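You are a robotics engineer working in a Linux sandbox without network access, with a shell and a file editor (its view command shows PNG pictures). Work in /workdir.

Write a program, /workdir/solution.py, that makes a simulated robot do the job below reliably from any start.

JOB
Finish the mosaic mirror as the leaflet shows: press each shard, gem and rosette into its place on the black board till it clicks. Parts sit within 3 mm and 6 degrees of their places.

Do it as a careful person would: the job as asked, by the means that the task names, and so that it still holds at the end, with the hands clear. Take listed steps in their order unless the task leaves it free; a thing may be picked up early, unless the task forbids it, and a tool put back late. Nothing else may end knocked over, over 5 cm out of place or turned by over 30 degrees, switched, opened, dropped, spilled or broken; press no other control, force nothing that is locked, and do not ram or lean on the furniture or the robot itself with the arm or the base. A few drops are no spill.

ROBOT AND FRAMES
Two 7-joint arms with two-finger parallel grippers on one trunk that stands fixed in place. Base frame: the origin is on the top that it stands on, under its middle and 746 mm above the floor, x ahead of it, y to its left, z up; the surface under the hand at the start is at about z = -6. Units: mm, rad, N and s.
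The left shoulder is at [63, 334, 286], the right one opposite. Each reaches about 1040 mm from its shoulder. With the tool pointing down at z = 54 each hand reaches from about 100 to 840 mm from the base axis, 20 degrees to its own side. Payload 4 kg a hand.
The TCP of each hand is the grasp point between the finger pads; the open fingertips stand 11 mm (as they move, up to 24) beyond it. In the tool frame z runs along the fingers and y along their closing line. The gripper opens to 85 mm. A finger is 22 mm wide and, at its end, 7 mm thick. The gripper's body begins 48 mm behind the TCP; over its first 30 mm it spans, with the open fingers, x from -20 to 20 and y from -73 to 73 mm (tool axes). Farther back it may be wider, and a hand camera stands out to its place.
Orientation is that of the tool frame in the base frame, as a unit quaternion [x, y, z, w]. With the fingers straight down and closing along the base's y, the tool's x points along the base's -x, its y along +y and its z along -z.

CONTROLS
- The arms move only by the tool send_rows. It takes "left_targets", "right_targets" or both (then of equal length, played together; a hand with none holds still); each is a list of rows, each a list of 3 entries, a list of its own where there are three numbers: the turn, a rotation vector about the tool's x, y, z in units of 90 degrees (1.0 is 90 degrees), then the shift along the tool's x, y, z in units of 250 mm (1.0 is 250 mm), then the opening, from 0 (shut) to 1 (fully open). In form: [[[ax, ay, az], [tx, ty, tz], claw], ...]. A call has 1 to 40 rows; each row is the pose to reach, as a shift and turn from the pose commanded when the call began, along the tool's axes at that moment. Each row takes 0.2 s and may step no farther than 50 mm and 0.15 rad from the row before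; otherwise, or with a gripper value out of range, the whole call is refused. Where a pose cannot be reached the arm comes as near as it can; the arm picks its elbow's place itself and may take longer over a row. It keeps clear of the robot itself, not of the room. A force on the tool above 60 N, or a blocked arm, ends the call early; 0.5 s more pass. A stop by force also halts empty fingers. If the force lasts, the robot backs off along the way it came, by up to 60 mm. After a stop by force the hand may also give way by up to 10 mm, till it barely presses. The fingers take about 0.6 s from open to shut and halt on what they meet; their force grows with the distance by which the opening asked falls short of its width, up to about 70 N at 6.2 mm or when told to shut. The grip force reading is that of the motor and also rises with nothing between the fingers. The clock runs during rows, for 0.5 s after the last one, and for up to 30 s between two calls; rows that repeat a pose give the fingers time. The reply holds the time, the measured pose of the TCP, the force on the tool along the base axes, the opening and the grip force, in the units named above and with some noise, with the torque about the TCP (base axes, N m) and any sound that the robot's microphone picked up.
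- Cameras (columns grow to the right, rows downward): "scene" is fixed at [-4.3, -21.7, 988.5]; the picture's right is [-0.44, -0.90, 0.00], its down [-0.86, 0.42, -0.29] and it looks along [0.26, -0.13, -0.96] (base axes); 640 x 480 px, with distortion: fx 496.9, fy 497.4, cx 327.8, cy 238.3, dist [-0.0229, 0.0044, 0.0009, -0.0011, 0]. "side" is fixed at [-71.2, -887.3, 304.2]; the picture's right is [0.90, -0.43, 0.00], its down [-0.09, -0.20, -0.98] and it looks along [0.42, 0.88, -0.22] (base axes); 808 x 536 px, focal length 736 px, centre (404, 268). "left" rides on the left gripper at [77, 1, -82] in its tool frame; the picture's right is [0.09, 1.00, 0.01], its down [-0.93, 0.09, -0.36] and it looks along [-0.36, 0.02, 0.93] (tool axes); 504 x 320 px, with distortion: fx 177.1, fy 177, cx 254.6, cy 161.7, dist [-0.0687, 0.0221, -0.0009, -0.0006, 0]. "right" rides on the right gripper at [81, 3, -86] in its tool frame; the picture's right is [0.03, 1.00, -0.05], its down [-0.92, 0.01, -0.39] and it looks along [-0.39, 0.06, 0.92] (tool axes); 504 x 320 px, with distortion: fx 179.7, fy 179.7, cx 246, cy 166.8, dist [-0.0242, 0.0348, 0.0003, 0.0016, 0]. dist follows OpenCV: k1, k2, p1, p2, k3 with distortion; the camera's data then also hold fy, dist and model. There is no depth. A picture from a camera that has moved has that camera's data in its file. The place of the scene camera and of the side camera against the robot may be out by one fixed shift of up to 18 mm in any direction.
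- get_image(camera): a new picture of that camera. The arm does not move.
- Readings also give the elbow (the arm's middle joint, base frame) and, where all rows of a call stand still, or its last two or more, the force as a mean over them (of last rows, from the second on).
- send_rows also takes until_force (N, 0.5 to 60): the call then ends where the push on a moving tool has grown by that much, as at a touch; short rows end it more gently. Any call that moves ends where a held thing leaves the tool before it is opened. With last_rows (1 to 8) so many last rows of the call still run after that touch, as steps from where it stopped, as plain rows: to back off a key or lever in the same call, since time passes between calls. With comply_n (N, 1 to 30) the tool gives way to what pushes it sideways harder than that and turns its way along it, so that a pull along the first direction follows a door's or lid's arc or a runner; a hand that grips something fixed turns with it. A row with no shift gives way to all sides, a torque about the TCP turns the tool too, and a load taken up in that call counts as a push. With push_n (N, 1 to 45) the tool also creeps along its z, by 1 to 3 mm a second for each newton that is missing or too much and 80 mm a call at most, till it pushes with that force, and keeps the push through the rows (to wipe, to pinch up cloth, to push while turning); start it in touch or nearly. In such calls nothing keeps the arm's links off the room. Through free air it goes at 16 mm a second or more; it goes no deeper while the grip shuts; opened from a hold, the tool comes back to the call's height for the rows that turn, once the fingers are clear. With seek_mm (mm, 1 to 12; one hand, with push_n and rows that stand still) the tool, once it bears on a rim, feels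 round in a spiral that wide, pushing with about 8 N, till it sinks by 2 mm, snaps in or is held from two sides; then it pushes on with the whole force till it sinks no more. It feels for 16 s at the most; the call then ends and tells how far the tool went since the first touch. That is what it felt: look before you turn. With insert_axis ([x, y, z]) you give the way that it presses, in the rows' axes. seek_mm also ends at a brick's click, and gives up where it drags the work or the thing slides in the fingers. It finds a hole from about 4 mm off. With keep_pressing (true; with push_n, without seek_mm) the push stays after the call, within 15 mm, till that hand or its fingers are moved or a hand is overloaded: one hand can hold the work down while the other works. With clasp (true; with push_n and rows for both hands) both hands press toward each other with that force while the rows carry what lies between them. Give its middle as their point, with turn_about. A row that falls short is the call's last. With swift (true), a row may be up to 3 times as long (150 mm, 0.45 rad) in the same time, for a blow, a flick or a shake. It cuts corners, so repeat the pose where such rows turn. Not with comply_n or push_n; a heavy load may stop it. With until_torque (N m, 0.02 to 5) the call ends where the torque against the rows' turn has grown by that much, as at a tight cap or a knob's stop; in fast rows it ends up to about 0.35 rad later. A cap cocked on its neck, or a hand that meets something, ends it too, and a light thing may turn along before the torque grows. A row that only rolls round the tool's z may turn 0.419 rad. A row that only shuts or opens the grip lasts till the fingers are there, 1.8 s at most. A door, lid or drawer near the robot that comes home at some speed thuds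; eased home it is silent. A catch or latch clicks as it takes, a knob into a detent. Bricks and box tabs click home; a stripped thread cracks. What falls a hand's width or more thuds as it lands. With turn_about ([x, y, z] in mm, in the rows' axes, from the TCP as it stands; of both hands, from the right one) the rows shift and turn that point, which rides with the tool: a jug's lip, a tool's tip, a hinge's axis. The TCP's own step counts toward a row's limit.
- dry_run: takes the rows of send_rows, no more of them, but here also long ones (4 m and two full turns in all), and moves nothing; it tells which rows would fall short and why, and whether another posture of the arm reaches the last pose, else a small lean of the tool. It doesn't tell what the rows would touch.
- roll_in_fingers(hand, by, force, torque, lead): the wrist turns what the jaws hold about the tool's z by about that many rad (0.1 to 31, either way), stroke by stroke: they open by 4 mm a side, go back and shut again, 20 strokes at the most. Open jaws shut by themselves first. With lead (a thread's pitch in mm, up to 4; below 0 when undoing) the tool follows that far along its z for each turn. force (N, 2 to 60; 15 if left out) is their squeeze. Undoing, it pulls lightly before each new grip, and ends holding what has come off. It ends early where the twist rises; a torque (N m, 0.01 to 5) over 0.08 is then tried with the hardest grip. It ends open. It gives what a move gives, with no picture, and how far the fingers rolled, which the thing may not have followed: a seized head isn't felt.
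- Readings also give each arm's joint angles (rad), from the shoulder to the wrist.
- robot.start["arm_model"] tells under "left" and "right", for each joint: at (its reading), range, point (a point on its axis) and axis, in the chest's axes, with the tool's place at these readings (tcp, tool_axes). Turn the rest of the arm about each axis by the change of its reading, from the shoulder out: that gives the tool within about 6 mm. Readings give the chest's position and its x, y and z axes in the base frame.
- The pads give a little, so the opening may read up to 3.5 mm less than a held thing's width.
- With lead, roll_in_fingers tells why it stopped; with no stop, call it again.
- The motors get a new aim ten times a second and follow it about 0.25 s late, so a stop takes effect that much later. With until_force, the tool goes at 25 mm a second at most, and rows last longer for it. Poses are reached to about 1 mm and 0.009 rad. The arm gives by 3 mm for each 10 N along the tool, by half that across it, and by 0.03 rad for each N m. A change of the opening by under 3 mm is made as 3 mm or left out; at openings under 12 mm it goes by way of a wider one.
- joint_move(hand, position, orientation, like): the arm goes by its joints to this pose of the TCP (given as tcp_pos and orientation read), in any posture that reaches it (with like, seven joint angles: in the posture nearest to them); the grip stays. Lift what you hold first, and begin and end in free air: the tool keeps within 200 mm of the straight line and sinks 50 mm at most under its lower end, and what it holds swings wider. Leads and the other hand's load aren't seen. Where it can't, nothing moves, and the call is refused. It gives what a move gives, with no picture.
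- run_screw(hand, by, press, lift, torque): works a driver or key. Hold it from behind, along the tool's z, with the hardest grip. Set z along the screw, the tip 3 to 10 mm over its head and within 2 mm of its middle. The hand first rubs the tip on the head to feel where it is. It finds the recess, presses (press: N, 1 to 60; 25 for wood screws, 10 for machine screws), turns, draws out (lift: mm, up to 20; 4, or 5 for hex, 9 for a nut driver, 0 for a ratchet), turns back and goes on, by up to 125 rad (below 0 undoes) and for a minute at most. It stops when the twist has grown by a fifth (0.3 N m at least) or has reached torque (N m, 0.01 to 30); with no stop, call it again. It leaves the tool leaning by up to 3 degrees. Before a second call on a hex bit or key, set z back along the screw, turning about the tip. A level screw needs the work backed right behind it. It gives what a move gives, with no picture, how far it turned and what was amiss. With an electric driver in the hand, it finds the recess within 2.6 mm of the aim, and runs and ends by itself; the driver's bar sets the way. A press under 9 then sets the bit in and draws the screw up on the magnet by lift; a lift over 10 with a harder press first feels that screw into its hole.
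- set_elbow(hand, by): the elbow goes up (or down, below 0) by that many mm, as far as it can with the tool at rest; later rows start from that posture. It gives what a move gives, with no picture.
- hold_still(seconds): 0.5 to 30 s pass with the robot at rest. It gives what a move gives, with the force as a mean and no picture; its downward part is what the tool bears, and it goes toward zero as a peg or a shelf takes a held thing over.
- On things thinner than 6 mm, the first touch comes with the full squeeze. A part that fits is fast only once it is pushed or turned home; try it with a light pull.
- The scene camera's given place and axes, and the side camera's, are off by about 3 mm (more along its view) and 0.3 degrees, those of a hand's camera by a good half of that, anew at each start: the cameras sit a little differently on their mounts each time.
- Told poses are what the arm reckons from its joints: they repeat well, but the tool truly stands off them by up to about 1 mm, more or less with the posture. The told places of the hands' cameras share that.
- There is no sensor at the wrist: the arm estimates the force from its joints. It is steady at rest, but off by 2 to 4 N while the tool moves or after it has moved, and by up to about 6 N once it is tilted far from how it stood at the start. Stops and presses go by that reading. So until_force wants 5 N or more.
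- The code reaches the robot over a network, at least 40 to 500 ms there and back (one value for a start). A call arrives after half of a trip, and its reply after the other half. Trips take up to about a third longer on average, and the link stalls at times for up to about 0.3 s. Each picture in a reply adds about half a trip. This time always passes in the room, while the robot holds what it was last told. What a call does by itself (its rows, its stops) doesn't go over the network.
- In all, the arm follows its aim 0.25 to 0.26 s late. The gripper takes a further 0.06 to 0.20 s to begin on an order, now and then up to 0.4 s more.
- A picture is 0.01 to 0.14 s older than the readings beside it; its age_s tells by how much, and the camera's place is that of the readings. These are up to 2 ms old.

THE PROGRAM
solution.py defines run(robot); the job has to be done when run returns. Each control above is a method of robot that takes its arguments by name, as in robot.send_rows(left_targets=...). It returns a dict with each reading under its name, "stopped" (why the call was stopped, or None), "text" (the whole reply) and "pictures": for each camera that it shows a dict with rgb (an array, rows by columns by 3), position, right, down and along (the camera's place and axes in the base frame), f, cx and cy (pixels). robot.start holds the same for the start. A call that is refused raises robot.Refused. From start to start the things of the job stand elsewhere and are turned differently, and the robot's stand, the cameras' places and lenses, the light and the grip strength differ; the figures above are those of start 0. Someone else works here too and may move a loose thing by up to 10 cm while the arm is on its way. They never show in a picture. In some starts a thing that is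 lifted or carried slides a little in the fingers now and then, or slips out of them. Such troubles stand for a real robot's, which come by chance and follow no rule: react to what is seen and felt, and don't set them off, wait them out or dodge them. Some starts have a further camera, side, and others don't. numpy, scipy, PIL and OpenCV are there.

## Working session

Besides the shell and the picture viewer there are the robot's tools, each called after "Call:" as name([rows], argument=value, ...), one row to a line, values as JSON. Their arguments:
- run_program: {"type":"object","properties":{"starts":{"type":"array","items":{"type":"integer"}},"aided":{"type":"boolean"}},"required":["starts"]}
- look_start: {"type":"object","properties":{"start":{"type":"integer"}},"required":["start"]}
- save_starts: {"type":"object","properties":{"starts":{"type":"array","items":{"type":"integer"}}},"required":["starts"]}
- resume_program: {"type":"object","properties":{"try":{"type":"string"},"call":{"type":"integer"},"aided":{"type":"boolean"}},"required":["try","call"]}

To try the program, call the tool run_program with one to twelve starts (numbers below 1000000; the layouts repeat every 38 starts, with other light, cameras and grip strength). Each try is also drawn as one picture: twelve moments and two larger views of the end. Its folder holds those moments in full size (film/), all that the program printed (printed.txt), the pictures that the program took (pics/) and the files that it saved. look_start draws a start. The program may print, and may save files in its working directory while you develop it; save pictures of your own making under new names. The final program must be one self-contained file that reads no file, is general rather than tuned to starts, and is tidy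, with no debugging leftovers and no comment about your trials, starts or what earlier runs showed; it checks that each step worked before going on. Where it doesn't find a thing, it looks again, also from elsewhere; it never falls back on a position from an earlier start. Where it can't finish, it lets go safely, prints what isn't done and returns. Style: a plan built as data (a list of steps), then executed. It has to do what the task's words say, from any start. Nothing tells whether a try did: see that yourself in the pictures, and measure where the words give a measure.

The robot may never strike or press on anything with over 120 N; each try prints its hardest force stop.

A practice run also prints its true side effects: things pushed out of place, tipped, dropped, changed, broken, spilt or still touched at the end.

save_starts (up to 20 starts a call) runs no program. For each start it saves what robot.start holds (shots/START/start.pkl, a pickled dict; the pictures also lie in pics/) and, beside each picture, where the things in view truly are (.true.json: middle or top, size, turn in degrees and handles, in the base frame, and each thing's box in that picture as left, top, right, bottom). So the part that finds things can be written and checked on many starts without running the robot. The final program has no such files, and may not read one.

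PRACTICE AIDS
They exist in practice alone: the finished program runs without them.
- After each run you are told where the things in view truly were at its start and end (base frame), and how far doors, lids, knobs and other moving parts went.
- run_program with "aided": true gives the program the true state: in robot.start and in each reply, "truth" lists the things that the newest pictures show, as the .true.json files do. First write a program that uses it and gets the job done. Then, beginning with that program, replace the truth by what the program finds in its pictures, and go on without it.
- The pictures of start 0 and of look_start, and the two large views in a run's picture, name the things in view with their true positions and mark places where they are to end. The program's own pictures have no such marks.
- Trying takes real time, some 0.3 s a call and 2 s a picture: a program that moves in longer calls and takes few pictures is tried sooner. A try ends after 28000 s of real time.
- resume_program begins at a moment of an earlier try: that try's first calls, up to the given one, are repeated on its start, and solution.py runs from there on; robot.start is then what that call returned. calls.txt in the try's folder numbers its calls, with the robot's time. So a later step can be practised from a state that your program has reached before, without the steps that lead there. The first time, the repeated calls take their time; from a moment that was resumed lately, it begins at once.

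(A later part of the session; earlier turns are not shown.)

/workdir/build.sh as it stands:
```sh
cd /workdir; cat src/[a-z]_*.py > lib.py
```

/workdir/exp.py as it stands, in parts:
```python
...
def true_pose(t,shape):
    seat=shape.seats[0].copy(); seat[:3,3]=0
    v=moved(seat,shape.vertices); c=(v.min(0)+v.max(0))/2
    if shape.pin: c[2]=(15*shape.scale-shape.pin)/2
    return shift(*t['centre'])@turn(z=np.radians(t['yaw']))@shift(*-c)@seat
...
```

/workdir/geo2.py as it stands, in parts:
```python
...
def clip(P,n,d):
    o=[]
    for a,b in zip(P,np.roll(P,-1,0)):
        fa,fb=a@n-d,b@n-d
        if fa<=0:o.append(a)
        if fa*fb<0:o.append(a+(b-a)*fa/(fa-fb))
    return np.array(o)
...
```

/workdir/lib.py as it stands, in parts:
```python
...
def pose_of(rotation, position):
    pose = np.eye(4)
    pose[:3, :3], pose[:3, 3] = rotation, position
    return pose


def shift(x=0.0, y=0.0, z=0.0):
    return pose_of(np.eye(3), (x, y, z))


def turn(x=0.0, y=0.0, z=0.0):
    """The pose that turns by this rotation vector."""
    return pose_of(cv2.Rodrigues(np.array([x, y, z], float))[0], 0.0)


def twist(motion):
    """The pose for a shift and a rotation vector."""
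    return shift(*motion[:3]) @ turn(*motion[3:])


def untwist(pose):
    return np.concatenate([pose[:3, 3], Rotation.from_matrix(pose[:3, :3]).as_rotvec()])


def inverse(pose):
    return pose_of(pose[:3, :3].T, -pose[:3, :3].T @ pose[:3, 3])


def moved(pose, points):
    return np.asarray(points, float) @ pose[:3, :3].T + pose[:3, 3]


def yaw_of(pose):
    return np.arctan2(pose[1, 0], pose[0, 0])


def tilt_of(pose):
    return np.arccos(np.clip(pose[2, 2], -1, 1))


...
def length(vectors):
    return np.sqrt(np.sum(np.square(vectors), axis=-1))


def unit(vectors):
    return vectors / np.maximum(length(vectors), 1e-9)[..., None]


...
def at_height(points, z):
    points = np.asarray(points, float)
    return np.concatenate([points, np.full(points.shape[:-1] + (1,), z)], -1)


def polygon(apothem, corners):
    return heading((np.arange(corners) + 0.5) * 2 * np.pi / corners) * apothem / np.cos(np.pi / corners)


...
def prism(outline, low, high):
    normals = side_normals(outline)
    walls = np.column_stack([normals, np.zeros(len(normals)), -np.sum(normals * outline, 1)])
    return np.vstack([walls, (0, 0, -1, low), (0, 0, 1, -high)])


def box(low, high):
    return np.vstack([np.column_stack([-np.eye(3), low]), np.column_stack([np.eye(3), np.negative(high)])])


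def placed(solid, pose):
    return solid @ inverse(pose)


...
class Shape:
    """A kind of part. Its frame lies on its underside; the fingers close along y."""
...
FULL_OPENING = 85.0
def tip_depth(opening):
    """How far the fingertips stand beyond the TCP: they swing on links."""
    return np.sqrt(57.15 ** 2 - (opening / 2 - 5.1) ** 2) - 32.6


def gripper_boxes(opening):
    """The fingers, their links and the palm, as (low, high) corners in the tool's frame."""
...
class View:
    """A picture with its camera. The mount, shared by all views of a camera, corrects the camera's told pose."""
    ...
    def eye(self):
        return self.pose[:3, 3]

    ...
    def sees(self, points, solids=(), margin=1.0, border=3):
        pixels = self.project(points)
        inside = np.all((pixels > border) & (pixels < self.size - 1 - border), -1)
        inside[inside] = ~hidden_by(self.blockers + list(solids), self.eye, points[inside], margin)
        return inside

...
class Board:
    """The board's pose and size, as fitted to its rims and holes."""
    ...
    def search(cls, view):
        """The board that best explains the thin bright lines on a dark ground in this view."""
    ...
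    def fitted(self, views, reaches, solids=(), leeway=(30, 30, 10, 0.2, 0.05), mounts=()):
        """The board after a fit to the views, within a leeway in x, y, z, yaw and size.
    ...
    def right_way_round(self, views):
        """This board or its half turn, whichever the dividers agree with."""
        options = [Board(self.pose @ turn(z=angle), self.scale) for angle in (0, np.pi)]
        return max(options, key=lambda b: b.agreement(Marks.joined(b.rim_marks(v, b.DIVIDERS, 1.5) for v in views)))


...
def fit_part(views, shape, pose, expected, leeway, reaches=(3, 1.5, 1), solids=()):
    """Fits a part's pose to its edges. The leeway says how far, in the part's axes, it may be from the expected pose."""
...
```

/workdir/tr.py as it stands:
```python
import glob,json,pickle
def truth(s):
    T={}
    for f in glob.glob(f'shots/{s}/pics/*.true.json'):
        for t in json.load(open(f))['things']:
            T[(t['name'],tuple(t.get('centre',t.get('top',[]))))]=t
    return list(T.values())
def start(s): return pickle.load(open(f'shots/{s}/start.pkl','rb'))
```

```bash
cd /workdir && cat > src/f_arm.py <<'E'


# ---------------------------------------------------------------- the arms

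DOWN = turn(y=np.pi)
WRIST = (0.0, 0.0, -309.5)
NEAREST_WRIST, FARTHEST_WRIST = 252.0, 722.0


class Setback(Exception):
    """A step did not work out; it may be tried again."""


def between(start, end, step=45.0):
    """Poses from just after the start to the end, near enough together to be rows."""
    motion = untwist(inverse(start) @ end)
    count = int(max(1, np.ceil(length(motion[:3]) / step), np.ceil(length(motion[3:]) / 0.14)))
    return [start @ twist(motion * k / count) for k in range(1, count + 1)]


def through(poses, step=45.0):
    return [pose for a, b in zip(poses, poses[1:]) for pose in between(a, b, step)]


def surface_points(low, high, spacing):
    axes = [np.linspace(a, b, int(np.ceil((b - a) / spacing)) + 1) for a, b in zip(low, high)]
    points = np.array(list(itertools.product(*axes)))
    return points[np.sum(np.isclose(points, low) | np.isclose(points, high), 1) >= 2]


class Arm:
    """One arm with its gripper and its camera."""

    def __init__(self, robot, side):
        self.robot, self.side = robot, side
        start, model = robot.start, robot.start["arm_model"][side]
        chest = pose_of(np.transpose(start["chest axes"]), start["chest position"])
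        self.rest, self.limits = np.array(model["at"]), np.transpose(model["range"])
        self.pivots, self.axes = moved(chest, model["point"]), np.array(model["axis"]) @ chest[:3, :3].T
        self.rest_tool = chest @ pose_of(np.transpose(model["tool_axes"]), model["tcp"])
        self.shoulder = np.array([*self.pivots[0, :2], self.pivots[1, 2]])
        self.outward = np.sign(self.shoulder[1])
        self.read(start)
        self.aim, self.opening = self.tool, FULL_OPENING
        self.mount = np.zeros(6)
        self.lens = View(start["pictures"][side], self.mount)
        self.camera = inverse(self.tool) @ self.lens.told
        self.hulls = {}
        self.clicked = False

    def read(self, reply):
        value = lambda name: np.array(reply[f"{self.side}_{name}"], float)
        self.tool = pose_of(Rotation.from_quat(value("orientation")).as_matrix(), value("tcp_pos"))
        self.joints, self.force, self.width = value("joint angles"), value("contact_force"), float(value("grip_width"))

    # -- kinematics

    def forward(self, joints):
        """The tool's pose, and the joints' places and axes."""
        chain, pivots, axes = np.eye(4), np.zeros((7, 3)), np.zeros((7, 3))
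        for k, angle in enumerate(joints - self.rest):
            pivots[k], axes[k] = moved(chain, self.pivots[k]), chain[:3, :3] @ self.axes[k]
            step = turn(*self.axes[k] * angle)
            step[:3, 3] = self.pivots[k] - step[:3, :3] @ self.pivots[k]
            chain = chain @ step
        return chain @ self.rest_tool, pivots, axes

    def joints_along(self, joints, poses):
        """The joint angles after following these poses with the least motion, or None if the arm can't."""
        low, high = self.limits[0] + 0.02, self.limits[1] - 0.02
        for pose in poses:
            before = joints
            for _ in range(8):
                tool, pivots, axes = self.forward(joints)
                spin = cv2.Rodrigues(pose[:3, :3] @ tool[:3, :3].T)[0][:, 0]
                miss = np.concatenate([(pose[:3, 3] - tool[:3, 3]) / 300, spin])
                if length(miss) < 0.004:
                    break
                slopes = np.hstack([np.cross(axes, tool[:3, 3] - pivots) / 300, axes])
                joints = np.clip(joints + slopes @ np.linalg.solve(slopes.T @ slopes + 1e-4 * np.eye(6), miss), low, high)
            else:
                return None
            if np.abs(joints - before).max() > 0.6:
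                return None
        return joints

    def in_range(self, tool):
        return NEAREST_WRIST < length(moved(tool, WRIST) - self.shoulder) < FARTHEST_WRIST

    def stance(self, tool):
        """A pose as the arm sees it: the wrist's bearing, distance and height, the tool's lean and its spin."""
        wrist = moved(tool, WRIST) - self.shoulder
        bearing = np.arctan2(wrist[1], wrist[0])
        upright = turn(z=-bearing) @ tool @ turn(x=np.pi)
        lean = unit(np.cross((0, 0, 1), upright[:3, 2])) * tilt_of(upright)
        return np.array([bearing, length(wrist[:2]), wrist[2], lean[0], lean[1], yaw_of(turn(*-lean) @ upright)])

    def from_stance(self, stance):
        bearing, distance, height, lean_x, lean_y, spin = stance
        wrist = shift(*self.shoulder) @ turn(z=bearing) @ shift(distance, 0, height)
        return wrist @ turn(lean_x, lean_y) @ turn(z=spin) @ turn(x=np.pi) @ shift(z=-WRIST[2])

    def sweeps(self, start, end):
        """Ways to swing round the shoulder from one pose to another: one for each sense of the tool's spin."""
        a, b = self.stance(start), self.stance(end)
        for extra in (0, -2 * np.pi * np.sign(b[5] - a[5])):
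            change = b - a + (0, 0, 0, 0, 0, extra)
            if abs(change[5]) > 6.0:
                continue
            fine = [self.from_stance(a + change * k / 8) for k in range(9)]
            steps = np.array([untwist(inverse(p) @ q) for p, q in zip(fine, fine[1:])])
            count = int(8 * max(length(steps[:, :3]).max() / 44, length(steps[:, 3:]).max() / 0.135)) + 1
            yield [self.from_stance(a + change * k / count) for k in range(1, count + 1)]

    def hull(self, opening):
        """Points on the hand, in the tool's frame: those of the fingertips, and those of all that is behind them."""
        opening = round(opening)
        if opening not in self.hulls:
            boxes = gripper_boxes(opening)
            tips = np.vstack([surface_points(*boxes[k], 5.5) for k in (0, 1, 4, 5)])
            rest = [surface_points(*boxes[k], 22) for k in (2, 3, 6, 7)]
            rest.append(moved(self.camera, surface_points((-14, -14, -27), (14, 14, 2), 30)))
            rest.append(surface_points((30, -46, -185), (80, 46, -145), 48))
            rest += [at_height(polygon(40 if z > -150 else 46, 10), z) for z in range(-75, -360, -40)]
            self.hulls[opening] = tips, np.vstack(rest)
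        return self.hulls[opening]

    def solids(self):
        """Boxes round the arm's links and hand, as it stands."""
        _, pivots, _ = self.forward(self.joints)
        ends = [(*self.shoulder[:2], -20), self.shoulder, pivots[3], moved(self.tool, WRIST)]
        solids = [placed(box((-46, -75, -356), (100, 75, 25)), self.tool)]
        for a, b in zip(np.array(ends), ends[1:]):
            z = unit(b - a)
            x = unit(np.cross(z, (0.6, 0.8, 0.01)))
            solids.append(placed(prism(polygon(48, 12), -30, length(b - a) + 45), pose_of(np.array([x, np.cross(z, x), z]).T, a)))
        return solids

    # -- motion

    def rows(self, poses, opening):
        """Rows for the poses. Each rotation vector carries on from the one before, also past half a turn."""
        rows, last = [], np.zeros(3)
        for pose in poses:
            motion = untwist(inverse(self.aim) @ pose)
            last = min((motion[3:] + k * 2 * np.pi * unit(motion[3:]) for k in (0, -1)), key=lambda v: length(v - last))
            rows.append([(last / (np.pi / 2)).tolist(), (motion[:3] / 250).tolist(), float(np.clip(opening / FULL_OPENING, 0, 1))])
        return {f"{self.side}_targets": rows}

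    def can_follow(self, poses):
        """Asks the robot whether it reaches all of these poses, one after the other."""
        some = [poses[k] for k in np.unique(np.linspace(len(poses) - 1, 0, 40).round().astype(int))]
        try:
            return "every row is in reach" in self.robot.dry_run(**self.rows(some, self.opening))["text"]
        except self.robot.Refused:
            return False

    def play(self, poses, opening=None, **options):
        """Sends one call of rows and gives back why it stopped early, if it did."""
        self.opening = self.opening if opening is None else opening
        reply = self.robot.send_rows(**self.rows(poses, self.opening), **options)
        self.read(reply)
        self.clicked |= "click" in reply["text"]
        trouble = reply["stopped"] or ("out of reach" if "out of reach" in reply["text"] else None)
        self.aim = self.tool if trouble else poses[-1]
        return trouble

    def follow(self, poses, opening=None, rest=1):
        poses = poses + poses[-1:] * rest
        for first in range(0, len(poses), 40):
            trouble = self.play(poses[first:first + 40], opening)
            if trouble:
                raise Setback(f"the {self.side} arm did not get there: {trouble}")

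    def go(self, pose, opening=None, step=20.0, rest=1):
        self.follow(between(self.aim, pose, step), opening, rest)

    def grip(self, opening):
        self.follow([self.aim], opening, rest=0)

    def look(self):
        picture = self.robot.get_image(camera=self.side)["pictures"][self.side]
        return View(picture, self.mount, [placed(box(*b), self.tool) for b in gripper_boxes(min(self.width, FULL_OPENING))])

    def would_see(self, tool, opening, points):
        """Which of the points the camera would have in view with the tool at this pose."""
        self.lens.told = tool @ self.camera
        return self.lens.sees(points, [placed(box(*b), tool) for b in gripper_boxes(opening)], border=8)
E
python3 - <<'E'
s=open('exp.py').read()
head=s.split("def run(robot):")[0]
open('exp.py','w').write(head+'''
def run(robot):
    st=robot.start; A=Arm(robot,'left'); B=Arm(robot,'right'); log=[]
    sr=robot.send_rows; last={}
    def send(**k):
        r=sr(**k); last['ex']={k:v for k,v in r.items() if k not in st and 'allow' not in k and 'mean' not in k}; return r
    class Rb:
        def __getattr__(s,n): return send if n=='send_rows' else getattr(robot,n)
    A.robot=Rb()
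    def say(t): print(t,'err',untwist(inverse(A.aim)@A.tool)*[1,1,1,57,57,57],'F',A.force,'w',A.width,last['ex'] or '')
    def route(A,S,q,T,h=110):
        up=lambda T:shift(z=max(0,h-T[2,3]))@T
        for sw in A.sweeps(up(S),up(T)):
            P=through([S,up(S),*sw,T]); q2=A.joints_along(q,P)
            if q2 is not None: return P,q2
        return None,None
    def via(T,A=A,g=None):
        P,q=route(A,A.aim,A.joints,T)
        assert P and A.can_follow(P)
        A.follow(P,g)
        if np.abs(q-A.joints).max()>.15: print('joints',q,A.joints)
    def pic(tag=''):
        v=A.look(); log.append((tag,v,A.tool,A.width)); return v
    for a in(A,B):
        via(a.from_stance([a.outward*.7,262,360,0,0,np.clip(a.stance(a.aim)[5],-1.5,1.5)]),a)
        print(a.joints); a.read(robot.set_elbow(hand=a.side,by=200)); print(a.joints,untwist(inverse(a.aim)@a.tool))
    sv=View(robot.get_image(camera='scene')['pictures']['scene'],np.zeros(6))
    b=Board.search(sv).fitted([sv],(3,2,1.5),leeway=(30,30,1,.2,.05)); c=b.pose[:3,3]
    V=[]
    for d,yaw,tl in [((0,20,170),1.57,0),((0,0,70),1.57,.3),((40,0,70),0,.3),((0,0,70),1.57,-.2),((-40,0,70),2.9,.1)]:
        via(shift(*(c+d))@turn(z=yaw)@DOWN@turn(y=tl)); V.append(pic('cal'))
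    b=b.fitted(V[:1],(8,6,4,2)).right_way_round(V[:1]).fitted(V,(6,3,2,1.5,1.5),mounts=[(A.mount,[3,3,3,.004,.004,.004])])
    print(b.pose[:3,3],b.scale,A.mount)
    via(shift(320,145,80)@turn(z=1.57)@DOWN)
    for rad in(200,160,125,100):
      for yaw in(0.3,.8,1.3,1.8,2.8):
        o=[]
        for tl in(-.3,.3,.5,.7,.9):
            X=shift(60+rad,330,25)@turn(z=yaw)@DOWN@turn(y=tl)
            if not A.in_range(X): continue
            P,q=route(A,A.aim,A.joints,X)
            if P is None: o.append((tl,'noik')); continue
            t=robot.dry_run(**A.rows(P[::-2][::-1],50))['text']; o.append((tl,'ok' if 'every' in t else t.split('(',1)[1][:75]))
        print(rad,yaw,o)
    done=[]
    for k,seat,off in [('pink',0,(0,0)),('purple',0,(1.5,0)),('red',0,(0,2.5)),('gem',0,(1,1)),('rosette',0,(0,0)),('rosette',2,(1.5,0))]:
        t=sorted([t for t in st['truth'] if k in t['name'] and t['centre'][1]>0 and 'size' in t],key=lambda t:t['centre'][1])[seat>0]
        sh=Shape(k,b.scale); P=true_pose(t,sh); goal=b.pose@sh.seats[seat]
        Gs=[turn(z=a)@shift(z=6+tip_depth(sh.width))@DOWN for a in(0,np.pi)]
        if sh.pin: P=shift(*P[:3,3])@turn(z=1.3); goal=shift(*goal[:3,3])@turn(z=1.0); Gs=Gs[:1]
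        rel=inverse(b.pose)@goal
        G=min(Gs,key=lambda G:max(abs(A.stance(P@G)[5]),abs(A.stance(goal@G)[5])))
        via(shift(z=70)@P@G,g=sh.width+20); v1=pic('hover '+k); A.go(shift(z=25)@P@G); v2=pic('hover2 '+k)
        a=fit_part([v1,v2],sh,P,P,[10,10,3,.001,.001,.3 if not sh.pin else .001]); print('=====',k,off,untwist(inverse(P)@a.pose),a.score); P=a.pose
        if a.score<.5: continue
        A.go(P@G,step=10,rest=2); say('down'); A.grip(0); say('shut'); H=inverse(A.tool)@P
        A.go(shift(z=50)@P@G); v=pic('held '+k); T=A.tool
        a=fit_part([v],sh,T@H,T@H,[3,3,3,.05,.1,.05]); print('inhand',untwist(inverse(T@H)@a.pose)*[1,1,1,57,57,57],untwist(inverse(T@inverse(G))@a.pose)*[1,1,1,57,57,57],a.score)
        via(shift(z=25+sh.pin)@goal@G); v=pic('over '+k); T=A.tool
        a=fit_part([v],sh,T@H,T@H,[3,3,.3,.005,.02,.05 if not sh.pin else .001]); print('inhand',untwist(inverse(T@H)@a.pose)*[1,1,1,57,57,57],a.score); H=inverse(T)@a.pose
        b2=b.fitted([v],(3,2,1.5),solids=[placed(sh.solid,a.pose)]+[placed(s.solid,b.pose@r) for s,r in done],leeway=(3,3,.2,.02,1e-5)); print('board',untwist(inverse(b.pose)@b2.pose)*[1,1,1,57,57,57])
        E=b2.pose@rel@shift(*off)@inverse(H); A.clicked=False
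        for dz in([10,7,4] if sh.pin else [5,2])+[0,-2,-5,-8,-12]:
            A.go(shift(z=dz)@E,step=6,rest=2); say(f'dz {dz}')
            if A.clicked: break
        A.go(shift(z=.5)@E); A.grip(sh.width+10); say('open'); A.go(shift(z=45)@E); v=pic('after '+k)
        a=fit_part([v],sh,b2.pose@rel,b2.pose@rel,[3,3,3,.1,.1,.1]); print('after',untwist(inverse(b2.pose@rel)@a.pose)*[1,1,1,57,57,57],a.score)
        done.append((sh,rel))
        pickle.dump([(t,vars(v),T,w) for t,v,T,w in log],open('log.pkl','wb')) if seat else 0
''')
E
sh build.sh; cat lib.py exp.py > solution.py; python3 - <<'E'
from dbg import *
from tr import *
import re,time
class R: start=start(3)
for side in('left','right'):
    A=Arm(R,side); q=A.joints; T=A.aim
    print(A.stance(T),np.abs(A.from_stance(A.stance(T))-T).max())
    if side=='right': break
    for l in open('runs/003_start3/printed.txt'):
        if l.startswith(side+' ['):
            p=np.array(l.split('[')[1].split(']')[0].split(),float); j=np.array(eval('['+l.split('[')[-1]))
            E=shift(*p)@DOWN; t=time.time(); q2=A.joints_along(q,between(T,E)); print(None if q2 is None else np.abs(q2-j).max().round(3),end=' '); q=j; T=E
E
```

```text
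[ -0.46 420.16 358.2    0.     0.    -2.68] 1.2246467991473532e-16
None 0.007 0.004 0.001 0.007 0.02 0.006 0.017 0.007 0.007 0.018 0.007 0.007 0.019 0.006 0.005 0.006 0.015 0.006 [  0.17 422.11 267.3   -0.    -0.     2.98] 1.63140612130519e-11
```

```bash
cd /workdir && ls && wc -l src/*.py exp.py && cat src/a_kit.py
```

```text
ba.py
build.sh
cam.py
dbg.py
exp.py
geo.py
geo2.py
geo3.py
leaf.py
lib.py
pics
rep.py
runs
segs.pkl
shots
solution.py
src
start0
t1.py
t2.py
tr.py
v
v3.pkl
  238 src/a_kit.py
  136 src/b_view.py
  124 src/c_board.py
   86 src/d_parts.py
  188 src/f_arm.py
   78 exp.py
  850 total
"""Finishes the mosaic mirror: finds the board and the parts, then presses each part home in the leaflet's order.

Lengths are in mm and angles in rad. A pose is a 4 x 4 matrix. A solid is a convex body, given by its planes:
rows [nx, ny, nz, d] with n . x + d <= 0 inside.
"""
import itertools
from dataclasses import dataclass, field

import cv2
import numpy as np
from scipy.optimize import linear_sum_assignment
from scipy.spatial.transform import Rotation

# ---------------------------------------------------------------- the kit, at its nominal size

# The board's frame lies on its face, in the middle of the mirror, with y toward the hanger.
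SHARDS = {
    "yellow": [(-21.8, 55.9), (21.6, 55.9), (43.3, 86.7), (38.1, 91.9), (-38.1, 91.9), (-46.6, 83.3)],
    "blue": [(24.7, 54.4), (54.1, 24.9), (78.7, 51.2), (45.7, 84.2)],
    "red": [(55.9, 21.9), (55.9, -21.7), (84.6, -45.3), (91.9, -38.1), (91.9, 38.1), (81.1, 48.9)],
    "green": [(54.3, -24.8), (24.0, -55.1), (19.9, -91.9), (38.1, -91.9), (82.2, -47.7)],
    "purple": [(20.5, -55.9), (-21.1, -55.9), (-28.4, -91.9), (16.5, -91.9)],
    "orange": [(-24.3, -54.8), (-55.0, -24.1), (-91.9, -23.8), (-91.9, -38.1), (-38.1, -91.9), (-31.8, -91.9)],
    "teal": [(-55.9, -20.7), (-55.9, 20.5), (-91.9, 15.7), (-91.9, -20.4)],
    "pink": [(-55.1, 24.0), (-24.8, 54.2), (-49.0, 80.9), (-91.9, 38.1), (-91.9, 19.1)],
}
GEM = [(-11.6, -17), (11.6, -17), (25.2, -8.7), (25.2, 8.7), (11.6, 17), (-11.6, 17), (-25.2, 8.7), (-25.2, -8.7)]
ROSETTE_PROFILE = [(12.2, 0.0), (12.7, 1.0), (12.7, 10.0), (11.0, 12.8), (6.5, 14.5)]
PIN_RADIUS, PIN_LENGTH = 4.0, 8.4
PART_HEIGHT, BEVEL, CHAMFER = 16.0, 2.7, 1.2
BOARD_SIZE = (306.0, 208.0, 14.0)
TRAY_SIZE = (292.0, 233.3, 12.4)
MIRROR_APOTHEM, MIRROR_HEIGHT = 55.2, 4.9
RING_APOTHEM, RIM_HEIGHT, RIM_GAP = 93.6, 3.5, 1.7
GEM_X, HOLE_X, HOLE_Y, HOLE_RADIUS = 126.0, 126.0, 77.0, 4.4
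HUES = {"red": 357, "orange": 22, "yellow": 46, "green": 120, "teal": 178, "blue": 222, "purple": 275,
        "pink": 335, "rosette": 42}


# ---------------------------------------------------------------- geometry

def pose_of(rotation, position):
    pose = np.eye(4)
    pose[:3, :3], pose[:3, 3] = rotation, position
    return pose


def shift(x=0.0, y=0.0, z=0.0):
    return pose_of(np.eye(3), (x, y, z))


def turn(x=0.0, y=0.0, z=0.0):
    """The pose that turns by this rotation vector."""
    return pose_of(cv2.Rodrigues(np.array([x, y, z], float))[0], 0.0)


def twist(motion):
    """The pose for a shift and a rotation vector."""
    return shift(*motion[:3]) @ turn(*motion[3:])


def untwist(pose):
    return np.concatenate([pose[:3, 3], Rotation.from_matrix(pose[:3, :3]).as_rotvec()])


def inverse(pose):
    return pose_of(pose[:3, :3].T, -pose[:3, :3].T @ pose[:3, 3])


def moved(pose, points):
    return np.asarray(points, float) @ pose[:3, :3].T + pose[:3, 3]


def yaw_of(pose):
    return np.arctan2(pose[1, 0], pose[0, 0])


def tilt_of(pose):
    return np.arccos(np.clip(pose[2, 2], -1, 1))


def wrapped(angle):
    return (angle + np.pi) % (2 * np.pi) - np.pi


def length(vectors):
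    return np.sqrt(np.sum(np.square(vectors), axis=-1))


def unit(vectors):
    return vectors / np.maximum(length(vectors), 1e-9)[..., None]


def heading(angles):
    return np.stack([np.cos(angles), np.sin(angles)], -1)


def at_height(points, z):
    points = np.asarray(points, float)
    return np.concatenate([points, np.full(points.shape[:-1] + (1,), z)], -1)


def polygon(apothem, corners):
    return heading((np.arange(corners) + 0.5) * 2 * np.pi / corners) * apothem / np.cos(np.pi / corners)


def rectangle(size_x, size_y):
    return np.array([(-1, -1), (1, -1), (1, 1), (-1, 1)]) * (size_x / 2, size_y / 2)


def side_normals(outline):
    """The outward normals of a counter-clockwise outline."""
    return unit(np.roll(outline, -1, 0) - outline)[:, ::-1] * (1, -1)


def grown(outline, by):
    after = side_normals(outline)
    before = np.roll(after, 1, 0)
    return outline + by * (before + after) / (1 + np.sum(before * after, 1))[:, None]


def sides(outline):
    return list(zip(outline, np.roll(outline, -1, 0)))


def along_lines(lines, spacing, margin=0.0):
    """Points spread along line segments, and the segments' directions there."""
    points, directions = [], []
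    for a, b in lines:
        span = length(b - a)
        count = max(1, int(round((span - 2 * margin) / spacing)))
        steps = margin + (np.arange(count) + 0.5) / count * (span - 2 * margin)
        points.append(a + steps[:, None] * (b - a) / span)
        directions.append(np.tile((b - a) / span, (count, 1)))
    return np.concatenate(points), np.concatenate(directions)


def prism(outline, low, high):
    normals = side_normals(outline)
    walls = np.column_stack([normals, np.zeros(len(normals)), -np.sum(normals * outline, 1)])
    return np.vstack([walls, (0, 0, -1, low), (0, 0, 1, -high)])


def box(low, high):
    return np.vstack([np.column_stack([-np.eye(3), low]), np.column_stack([np.eye(3), np.negative(high)])])


def placed(solid, pose):
    return solid @ inverse(pose)


def gap_to(solid, points):
    """About how far points are from a solid; negative inside."""
    return np.max(points @ solid[:, :3].T + solid[:, 3], axis=-1)


def hidden_by(solids, eye, points, margin):
    """Which points have one of the solids, grown by the margin, between them and the eye."""
    hidden = np.zeros(points.shape[:-1], bool)
    for solid in solids:
        start = solid[:, :3] @ eye + solid[:, 3] - margin
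        rate = (points - eye) @ solid[:, :3].T
        rate[rate == 0] = 1e-9
        crossing = -start / rate
        hidden |= np.where(rate < 0, crossing, 0).max(-1) < np.where(rate > 0, crossing, 1).min(-1)
    return hidden


class Shape:
    """A kind of part. Its frame lies on its underside; the fingers close along y."""

    def __init__(self, kind, scale):
        self.kind, self.scale = kind, scale
        if kind == "rosette":
            rings = [(polygon(radius, 20), z) for radius, z in ROSETTE_PROFILE]
            seats = [shift(x, y) for y in (HOLE_Y, -HOLE_Y) for x in (-HOLE_X, HOLE_X)]
            folds = 12
        else:
            if kind == "gem":
                outline, folds = np.array(GEM), 2
                seats = [shift(x) @ turn(z=np.pi / 2) for x in (-GEM_X, GEM_X)]
            else:
                cell, folds = np.array(SHARDS[kind]), 1
                inner = cell[1] - cell[0]
                angle = round(np.arctan2(inner[1], inner[0]) / (np.pi / 4)) * np.pi / 4
                seats = [shift(*cell[:2].mean(0)) @ turn(z=angle) @ shift(y=18.0)]
                outline = moved(inverse(seats[0]), at_height(cell, 0))[:, :2]
            rings = [(grown(outline, -CHAMFER), 0.0), (outline, CHAMFER), (outline, PART_HEIGHT - BEVEL),
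                     (grown(outline, -BEVEL), PART_HEIGHT)]
        self.seats = [pose_of(seat[:3, :3], seat[:3, 3] * scale) for seat in seats]
        self.symmetries = [turn(z=2 * np.pi * k / folds) for k in range(folds)]
        self.rings = np.array([at_height(ring, z) for ring, z in rings]) * scale
        self.vertices = self.rings.reshape(-1, 3)
        self.outline = self.rings[1, :, :2]
        self.width = np.ptp(self.outline[:, 1])
        self.wall, self.height = self.rings[2, 0, 2], self.rings[-1, 0, 2]
        self.middle = np.array([0, 0, self.height / 2])
        self.radius = length(self.outline).max()
        self.solid = prism(self.outline, 0, self.height)
        self.pin = PIN_LENGTH * scale if kind == "rosette" else 0.0

    def creases(self, eye):
        """The edges between two faces that both look at the eye, which is given in the part's frame."""
        if self.pin:
            return []
        foot, shoulder, top = self.rings[1:]
        outward = at_height(side_normals(self.outline), 0)
        wall = np.sum(outward * unit(eye - shoulder), 1) > 0.2
        bevel = np.sum(unit(outward + (0, 0, 1)) * unit(eye - shoulder), 1) > 0.5
        upward = unit(eye - self.middle)[2]
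        lines = []
        for i in range(len(foot)):
            j = (i + 1) % len(foot)
            options = [(wall[i] and wall[j], foot[j], shoulder[j]), (wall[i] and bevel[i], shoulder[i], shoulder[j]),
                       (bevel[i] and upward > 0.2, top[i], top[j]), (wall[i] and upward < -0.2, foot[i], foot[j])]
            lines += [(a, b) for seen, a, b in options if seen]
        return lines


# ---------------------------------------------------------------- the hand's shape

FULL_OPENING = 85.0


def tip_depth(opening):
    """How far the fingertips stand beyond the TCP: they swing on links."""
    return np.sqrt(57.15 ** 2 - (opening / 2 - 5.1) ** 2) - 32.6


def gripper_boxes(opening):
    """The fingers, their links and the palm, as (low, high) corners in the tool's frame."""
    half, tip = opening / 2, tip_depth(opening)
    one_side = [((-11, half, tip - 38), (11, half + 7.5, tip)),
                ((-8, half + 7, tip - 40), (8, half + 14, tip - 12)),
                ((-14, half, tip - 52), (14, half + 24, tip - 38)),
                ((-20, 0, -110), (20, max(half + 31, 64), tip - 50))]
    other_side = [((x0, -y1, z0), (x1, -y0, z1)) for (x0, y0, z0), (x1, y1, z1) in one_side]
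    return one_side + other_side + [((-38, -43, -150), (38, 43, -70))]
```

```bash
cd /workdir && cat src/b_view.py src/c_board.py
```

```text
# ---------------------------------------------------------------- pictures

class View:
    """A picture with its camera. The mount, shared by all views of a camera, corrects the camera's told pose."""

    def __init__(self, picture, mount, blockers=()):
        self.rgb = np.asarray(picture["rgb"], np.float32)
        u, _, v = np.linalg.svd(np.array([picture["right"], picture["down"], picture["along"]], float).T)
        self.told = pose_of(u @ v, picture["position"])
        self.mount, self.blockers = mount, list(blockers)
        self.focal = np.array([picture["f"], picture.get("fy", picture["f"])], float)
        self.centre = np.array([picture["cx"], picture["cy"]], float) - 0.5
        self.dist = np.array(picture.get("dist", np.zeros(5)), float)
        self.size = np.array(self.rgb.shape[1::-1])
        self.widest = 1.2 * length(self.size / 2 / self.focal)

    @property
    def pose(self):
        return self.told @ twist(self.mount)

    @property
    def eye(self):
        return self.pose[:3, 3]

    def project(self, points):
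        local = moved(inverse(self.pose), points)
        flat = local[..., :2] / np.maximum(local[..., 2:], 1.0)
        x, y = flat[..., 0], flat[..., 1]
        r2 = np.minimum(x * x + y * y, self.widest ** 2)
        k1, k2, p1, p2, k3 = self.dist
        gain = 1 + r2 * (k1 + r2 * (k2 + r2 * k3)) + np.clip(2 * (p1 * y + p2 * x), -0.1, 0.1)
        return np.stack([x * gain + p2 * r2, y * gain + p1 * r2], -1) * self.focal + self.centre

    def on_level(self, pixels, z):
        """Where the pixels' rays meet the height z."""
        flat = (np.asarray(pixels, float).reshape(-1, 1, 2) - self.centre) / self.focal
        rays = at_height(cv2.undistortPoints(flat, np.eye(3), self.dist)[:, 0], 1) @ self.pose[:3, :3].T
        return self.eye + rays * (z - self.eye[2]) / np.minimum(rays[:, 2:], -1e-3)

    def gradients(self, points):
        """How the points' pixels move with them: [point, world axis, picture axis]."""
        return (self.project(points[:, None] + 0.1 * np.eye(3)) - self.project(points)[:, None]) / 0.1

    def pixels_per_mm(self, point):
        return self.focal[0] / max(moved(inverse(self.pose), point)[2], 0.5 * length(point - self.eye))

    def sees(self, points, solids=(), margin=1.0, border=3):
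        pixels = self.project(points)
        inside = np.all((pixels > border) & (pixels < self.size - 1 - border), -1)
        inside[inside] = ~hidden_by(self.blockers + list(solids), self.eye, points[inside], margin)
        return inside

    def colours(self, pixels):
        """The colours at a two-dimensional array of pixels."""
        return cv2.remap(self.rgb, pixels.astype(np.float32), None, cv2.INTER_LINEAR, borderMode=cv2.BORDER_REPLICATE)

    def profiles(self, points, directions, offsets):
        """The colours across lines, and the gradients that turn a shift in mm into pixels across them."""
        gradients = self.gradients(points)
        tangents = unit(np.einsum("nw,nwp->np", directions, gradients))
        normals = tangents[:, ::-1] * (1, -1)
        pixels = self.project(points)[:, None] + offsets[:, None] * normals[:, None]
        colours = np.mean([self.colours(pixels + k * tangents[:, None]) for k in (-1, 0, 1)], 0)
        return colours, np.einsum("np,nwp->nw", normals, gradients)


@dataclass
class Marks:
    """Sightings of points of a model: each says that gradient . (the point in the world) = value, in pixels."""
    points: np.ndarray = field(default_factory=lambda: np.zeros((0, 3)))
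    gradients: np.ndarray = field(default_factory=lambda: np.zeros((0, 3)))
    values: np.ndarray = field(default_factory=lambda: np.zeros(0))
    weights: np.ndarray = field(default_factory=lambda: np.zeros(0))

    @staticmethod
    def joined(many):
        many = [Marks(), *many]
        return Marks(*[np.concatenate([getattr(marks, name) for marks in many]) for name in vars(many[0])])

    def misses(self, pose):
        return np.sum(self.gradients * moved(pose, self.points), 1) - self.values

    def slopes(self, pose, frame):
        """How the misses grow as the model moves by a twist in this frame."""
        gradients = self.gradients @ frame[:3, :3]
        return np.hstack([gradients, np.cross(moved(inverse(frame) @ pose, self.points), gradients)])


def chroma(rgb):
    """Colours without their brightness, as points of a plane in which the angle is the hue."""
    share = (rgb + 4) / np.sum(rgb + 4, -1, keepdims=True)
    return share @ np.array([[1, 0], [-0.5, 0.866], [-0.5, -0.866]], np.float32)


def contrast(step, mean):
    """How strong a change of colour is against the colour around it. Shadows count for less than hues."""
    mean = mean + 8
    bright = np.sum(step * unit(mean), -1)
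    hue = np.maximum(np.sum(step * step, -1) - bright ** 2, 0)
    return np.sqrt(0.1 * bright ** 2 + hue) / length(mean)


def peak_offsets(strength, offsets, reach):
    """For each row, the place and the height of the best peak near the middle."""
    inner = strength[:, 1:-1]
    is_peak = (inner >= strength[:, :-2]) & (inner > strength[:, 2:])
    rating = is_peak * inner * np.exp(-0.5 * (offsets[1:-1] / reach) ** 2)
    rows, best = np.arange(len(inner)), rating.argmax(1)
    before, peak, after = (strength[rows, best + k] for k in range(3))
    fine = np.clip(0.5 * (after - before) / np.maximum(2 * peak - before - after, 1e-6), -1, 1)
    return offsets[best + 1] + fine * (offsets[1] - offsets[0]), peak * is_peak[rows, best]


class Plan2D:
    """A level grid over the table, onto which pictures are laid. Rows run along x, columns along y."""

    def __init__(self, low, high, cell):
        self.low, self.cell = np.array(low, float), cell
        self.points = np.stack(np.meshgrid(*[np.arange(a, b, cell) for a, b in zip(low, high)], indexing="ij"), -1)

    def picture(self, view, z):
        """The view's colours at this height, and where it has any."""
        points = at_height(self.points, z)
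        return view.colours(view.project(points)), view.sees(points, margin=4.0)

    def sums(self, values, offsets):
        """For each cell, the mean of the values at these offsets from it."""
        steps = np.round(offsets / self.cell).astype(int)
        pad = np.abs(steps).max()
        padded, (rows, columns) = np.pad(values, pad), values.shape
        total = np.zeros_like(values)
        for i, j in steps + pad:
            total += padded[i:i + rows, j:j + columns]
        return total / len(steps)


# ---------------------------------------------------------------- the board

def rim_lines():
    """The middle lines of the gold rims: those that look the same after half a turn, and the dividers."""
    gem = grown(np.array(GEM), RIM_GAP)[:, ::-1]
    even = sides(polygon(RING_APOTHEM, 8)) + sides(gem + (GEM_X, 0)) + sides(gem - (GEM_X, 0))
    return even, [sides(grown(np.array(cell), RIM_GAP))[1] for cell in SHARDS.values()]


class Board:
    """The board's pose and size, as fitted to its rims and holes."""
    HOLES = at_height(rectangle(2 * HOLE_X, 2 * HOLE_Y), 0)
    RIMS, DIVIDERS = (along_lines(lines, 5.0, margin) for lines, margin in zip(rim_lines(), (3.0, 7.0)))

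    def __init__(self, pose, scale):
        self.pose, self.scale = pose, scale

    @property
    def sized(self):
        return self.pose @ np.diag([self.scale] * 3 + [1])

    @property
    def table(self):
        return self.pose[2, 3] - BOARD_SIZE[2] * self.scale

    def solids(self):
        s = self.scale
        layers = [prism(rectangle(*BOARD_SIZE[:2]) * s, -50, 0), prism(polygon(MIRROR_APOTHEM * s, 8), -50, MIRROR_HEIGHT * s),
                  prism(polygon((RING_APOTHEM + 1) * s, 8), -50, RIM_HEIGHT * s)]
        return [placed(layer, self.pose) for layer in layers]

    @classmethod
    def search(cls, view):
        """The board that best explains the thin bright lines on a dark ground in this view."""
        grid, z = Plan2D((60, -520), (640, 520), 2.0), 12.0
        colours, seen = grid.picture(view, z)
        light = np.log(colours[..., :2].mean(-1) + 10)
        ground = cv2.morphologyEx(light, cv2.MORPH_OPEN, np.ones((5, 5), np.uint8))
        dark = np.clip((np.median(ground[seen]) - ground) / 0.3, 0, 1)
        lines = cv2.GaussianBlur((np.minimum(light - ground, 0.4) * dark * seen).astype(np.float32), (0, 0), 1.2)
        lines -= cv2.GaussianBlur(lines, (0, 0), 4)
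        points = np.vstack([cls.RIMS[0], cls.DIVIDERS[0]])[::2]
        options = []
        for scale, yaw in itertools.product(np.arange(0.86, 1.08, 0.03), np.radians(np.arange(0, 360, 4))):
            sums = grid.sums(lines, scale * points @ turn(z=yaw)[:2, :2].T)
            options.append((sums.max(), *grid.points.reshape(-1, 2)[sums.argmax()], yaw, scale))
        _, x, y, yaw, scale = max(options)
        return cls(shift(x, y, z - 2) @ turn(z=yaw), scale)

    def rim_marks(self, view, rims, reach, solids=()):
        points, directions = at_height(rims[0], RIM_HEIGHT * 0.6), at_height(rims[1], 0)
        seen = view.sees(moved(self.sized, points), solids, margin=3.0, border=6)
        if not seen.any():
            return Marks()
        points, world = points[seen], moved(self.sized, points[seen])
        offsets = np.arange(-2 * reach - 7, 2 * reach + 7.1, 0.5)
        colours, gradients = view.profiles(world, directions[seen] @ self.pose[:3, :3].T, offsets)
        warm = 0.3 * colours[..., 0] + 0.7 * colours[..., 1]
        gold = (warm - colours[..., 2]) / (warm + colours[..., 2] + 12)
        gold = np.tanh(cv2.morphologyEx(gold, cv2.MORPH_TOPHAT, np.ones((1, 21), np.uint8)) / 0.25)
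        found, strength = peak_offsets(cv2.GaussianBlur(gold, (17, 1), 2.6), offsets, reach)
        weights = np.clip((strength - 0.12) / 0.2, 0, 1)
        return Marks(points, gradients, np.sum(gradients * world, 1) + found, weights)

    def hole_marks(self, view, reach, solids=()):
        spokes = at_height(heading(np.arange(12) * np.pi / 6), 0)
        points = (self.HOLES[:, None] + HOLE_RADIUS * spokes).reshape(-1, 3)
        directions = np.tile(np.cross(spokes, (0, 0, 1)), (4, 1)) @ self.pose[:3, :3].T
        seen = view.sees(moved(self.sized, points), solids, margin=2.0).reshape(4, -1).all(1).repeat(12)
        if not seen.any():
            return Marks()
        points, world = points[seen], moved(self.sized, points[seen])
        offsets = np.arange(-2 * reach - 2, 2 * reach + 2.1, 0.5)
        colours, gradients = view.profiles(world, directions[seen], offsets)
        light = colours.mean(-1)
        rise = (light[:, 2:] - light[:, :-2]) / (np.median(light[:, -4:], 1)[:, None] + 5)
        found, strength = peak_offsets(rise, offsets[1:-1], reach)
        return Marks(points, gradients, np.sum(gradients * world, 1) + found, np.clip((strength - 0.08) / 0.1, 0, 1))

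    def marks(self, view, reach, solids=()):
        return Marks.joined([self.rim_marks(view, self.RIMS, reach, solids), self.hole_marks(view, reach, solids),
                             self.rim_marks(view, self.DIVIDERS, reach, solids)])

    def agreement(self, marks):
        """The share of the marks that were found where this board has them."""
        return np.sum(marks.weights * (np.abs(marks.misses(self.sized)) < 1.2)) / max(len(marks.values), 12)

    def fitted(self, views, reaches, solids=(), leeway=(30, 30, 10, 0.2, 0.05), mounts=()):
        """The board after a fit to the views, within a leeway in x, y, z, yaw and size.

        The mounts, given as (mount, leeway) pairs, are corrected in the same fit.
        """
        board, total = Board(self.pose, self.scale), np.zeros(5)
        stiffness = 1 / np.concatenate([leeway, *[give for _, give in mounts]]) ** 2
        for reach in reaches:
            sightings = [(view, view.pose, board.marks(view, reach, solids)) for view in views]
            for _ in range(4):
                normal = np.diag(stiffness)
                pull = -stiffness * np.concatenate([total, *[mount for mount, _ in mounts]])
                for view, then, marks in sightings:
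                    back = then @ inverse(view.pose)
                    seen = back @ board.sized
                    misses, slopes = marks.misses(seen), np.zeros((len(marks.values), len(pull)))
                    slopes[:, :4] = marks.slopes(seen, back @ board.pose)[:, [0, 1, 2, 5]]
                    slopes[:, 4] = np.sum(marks.gradients * (marks.points @ board.pose[:3, :3].T), 1)
                    for k, (mount, _) in enumerate(mounts):
                        if mount is view.mount:
                            slopes[:, 5 + 6 * k:11 + 6 * k] = -marks.slopes(seen, then)
                    weights = marks.weights / (1 + (misses / (0.4 * reach)) ** 2)
                    normal += slopes.T @ (slopes * weights[:, None])
                    pull -= slopes.T @ (misses * weights)
                step = np.linalg.solve(normal, pull)
                total += step[:5]
                board = Board(board.pose @ shift(*step[:3]) @ turn(z=step[3]), board.scale + step[4])
                for k, (mount, _) in enumerate(mounts):
                    mount += step[5 + 6 * k:11 + 6 * k]
        return board

    def right_way_round(self, views):
        """This board or its half turn, whichever the dividers agree with."""
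        options = [Board(self.pose @ turn(z=angle), self.scale) for angle in (0, np.pi)]
        return max(options, key=lambda b: b.agreement(Marks.joined(b.rim_marks(v, b.DIVIDERS, 1.5) for v in views)))
```

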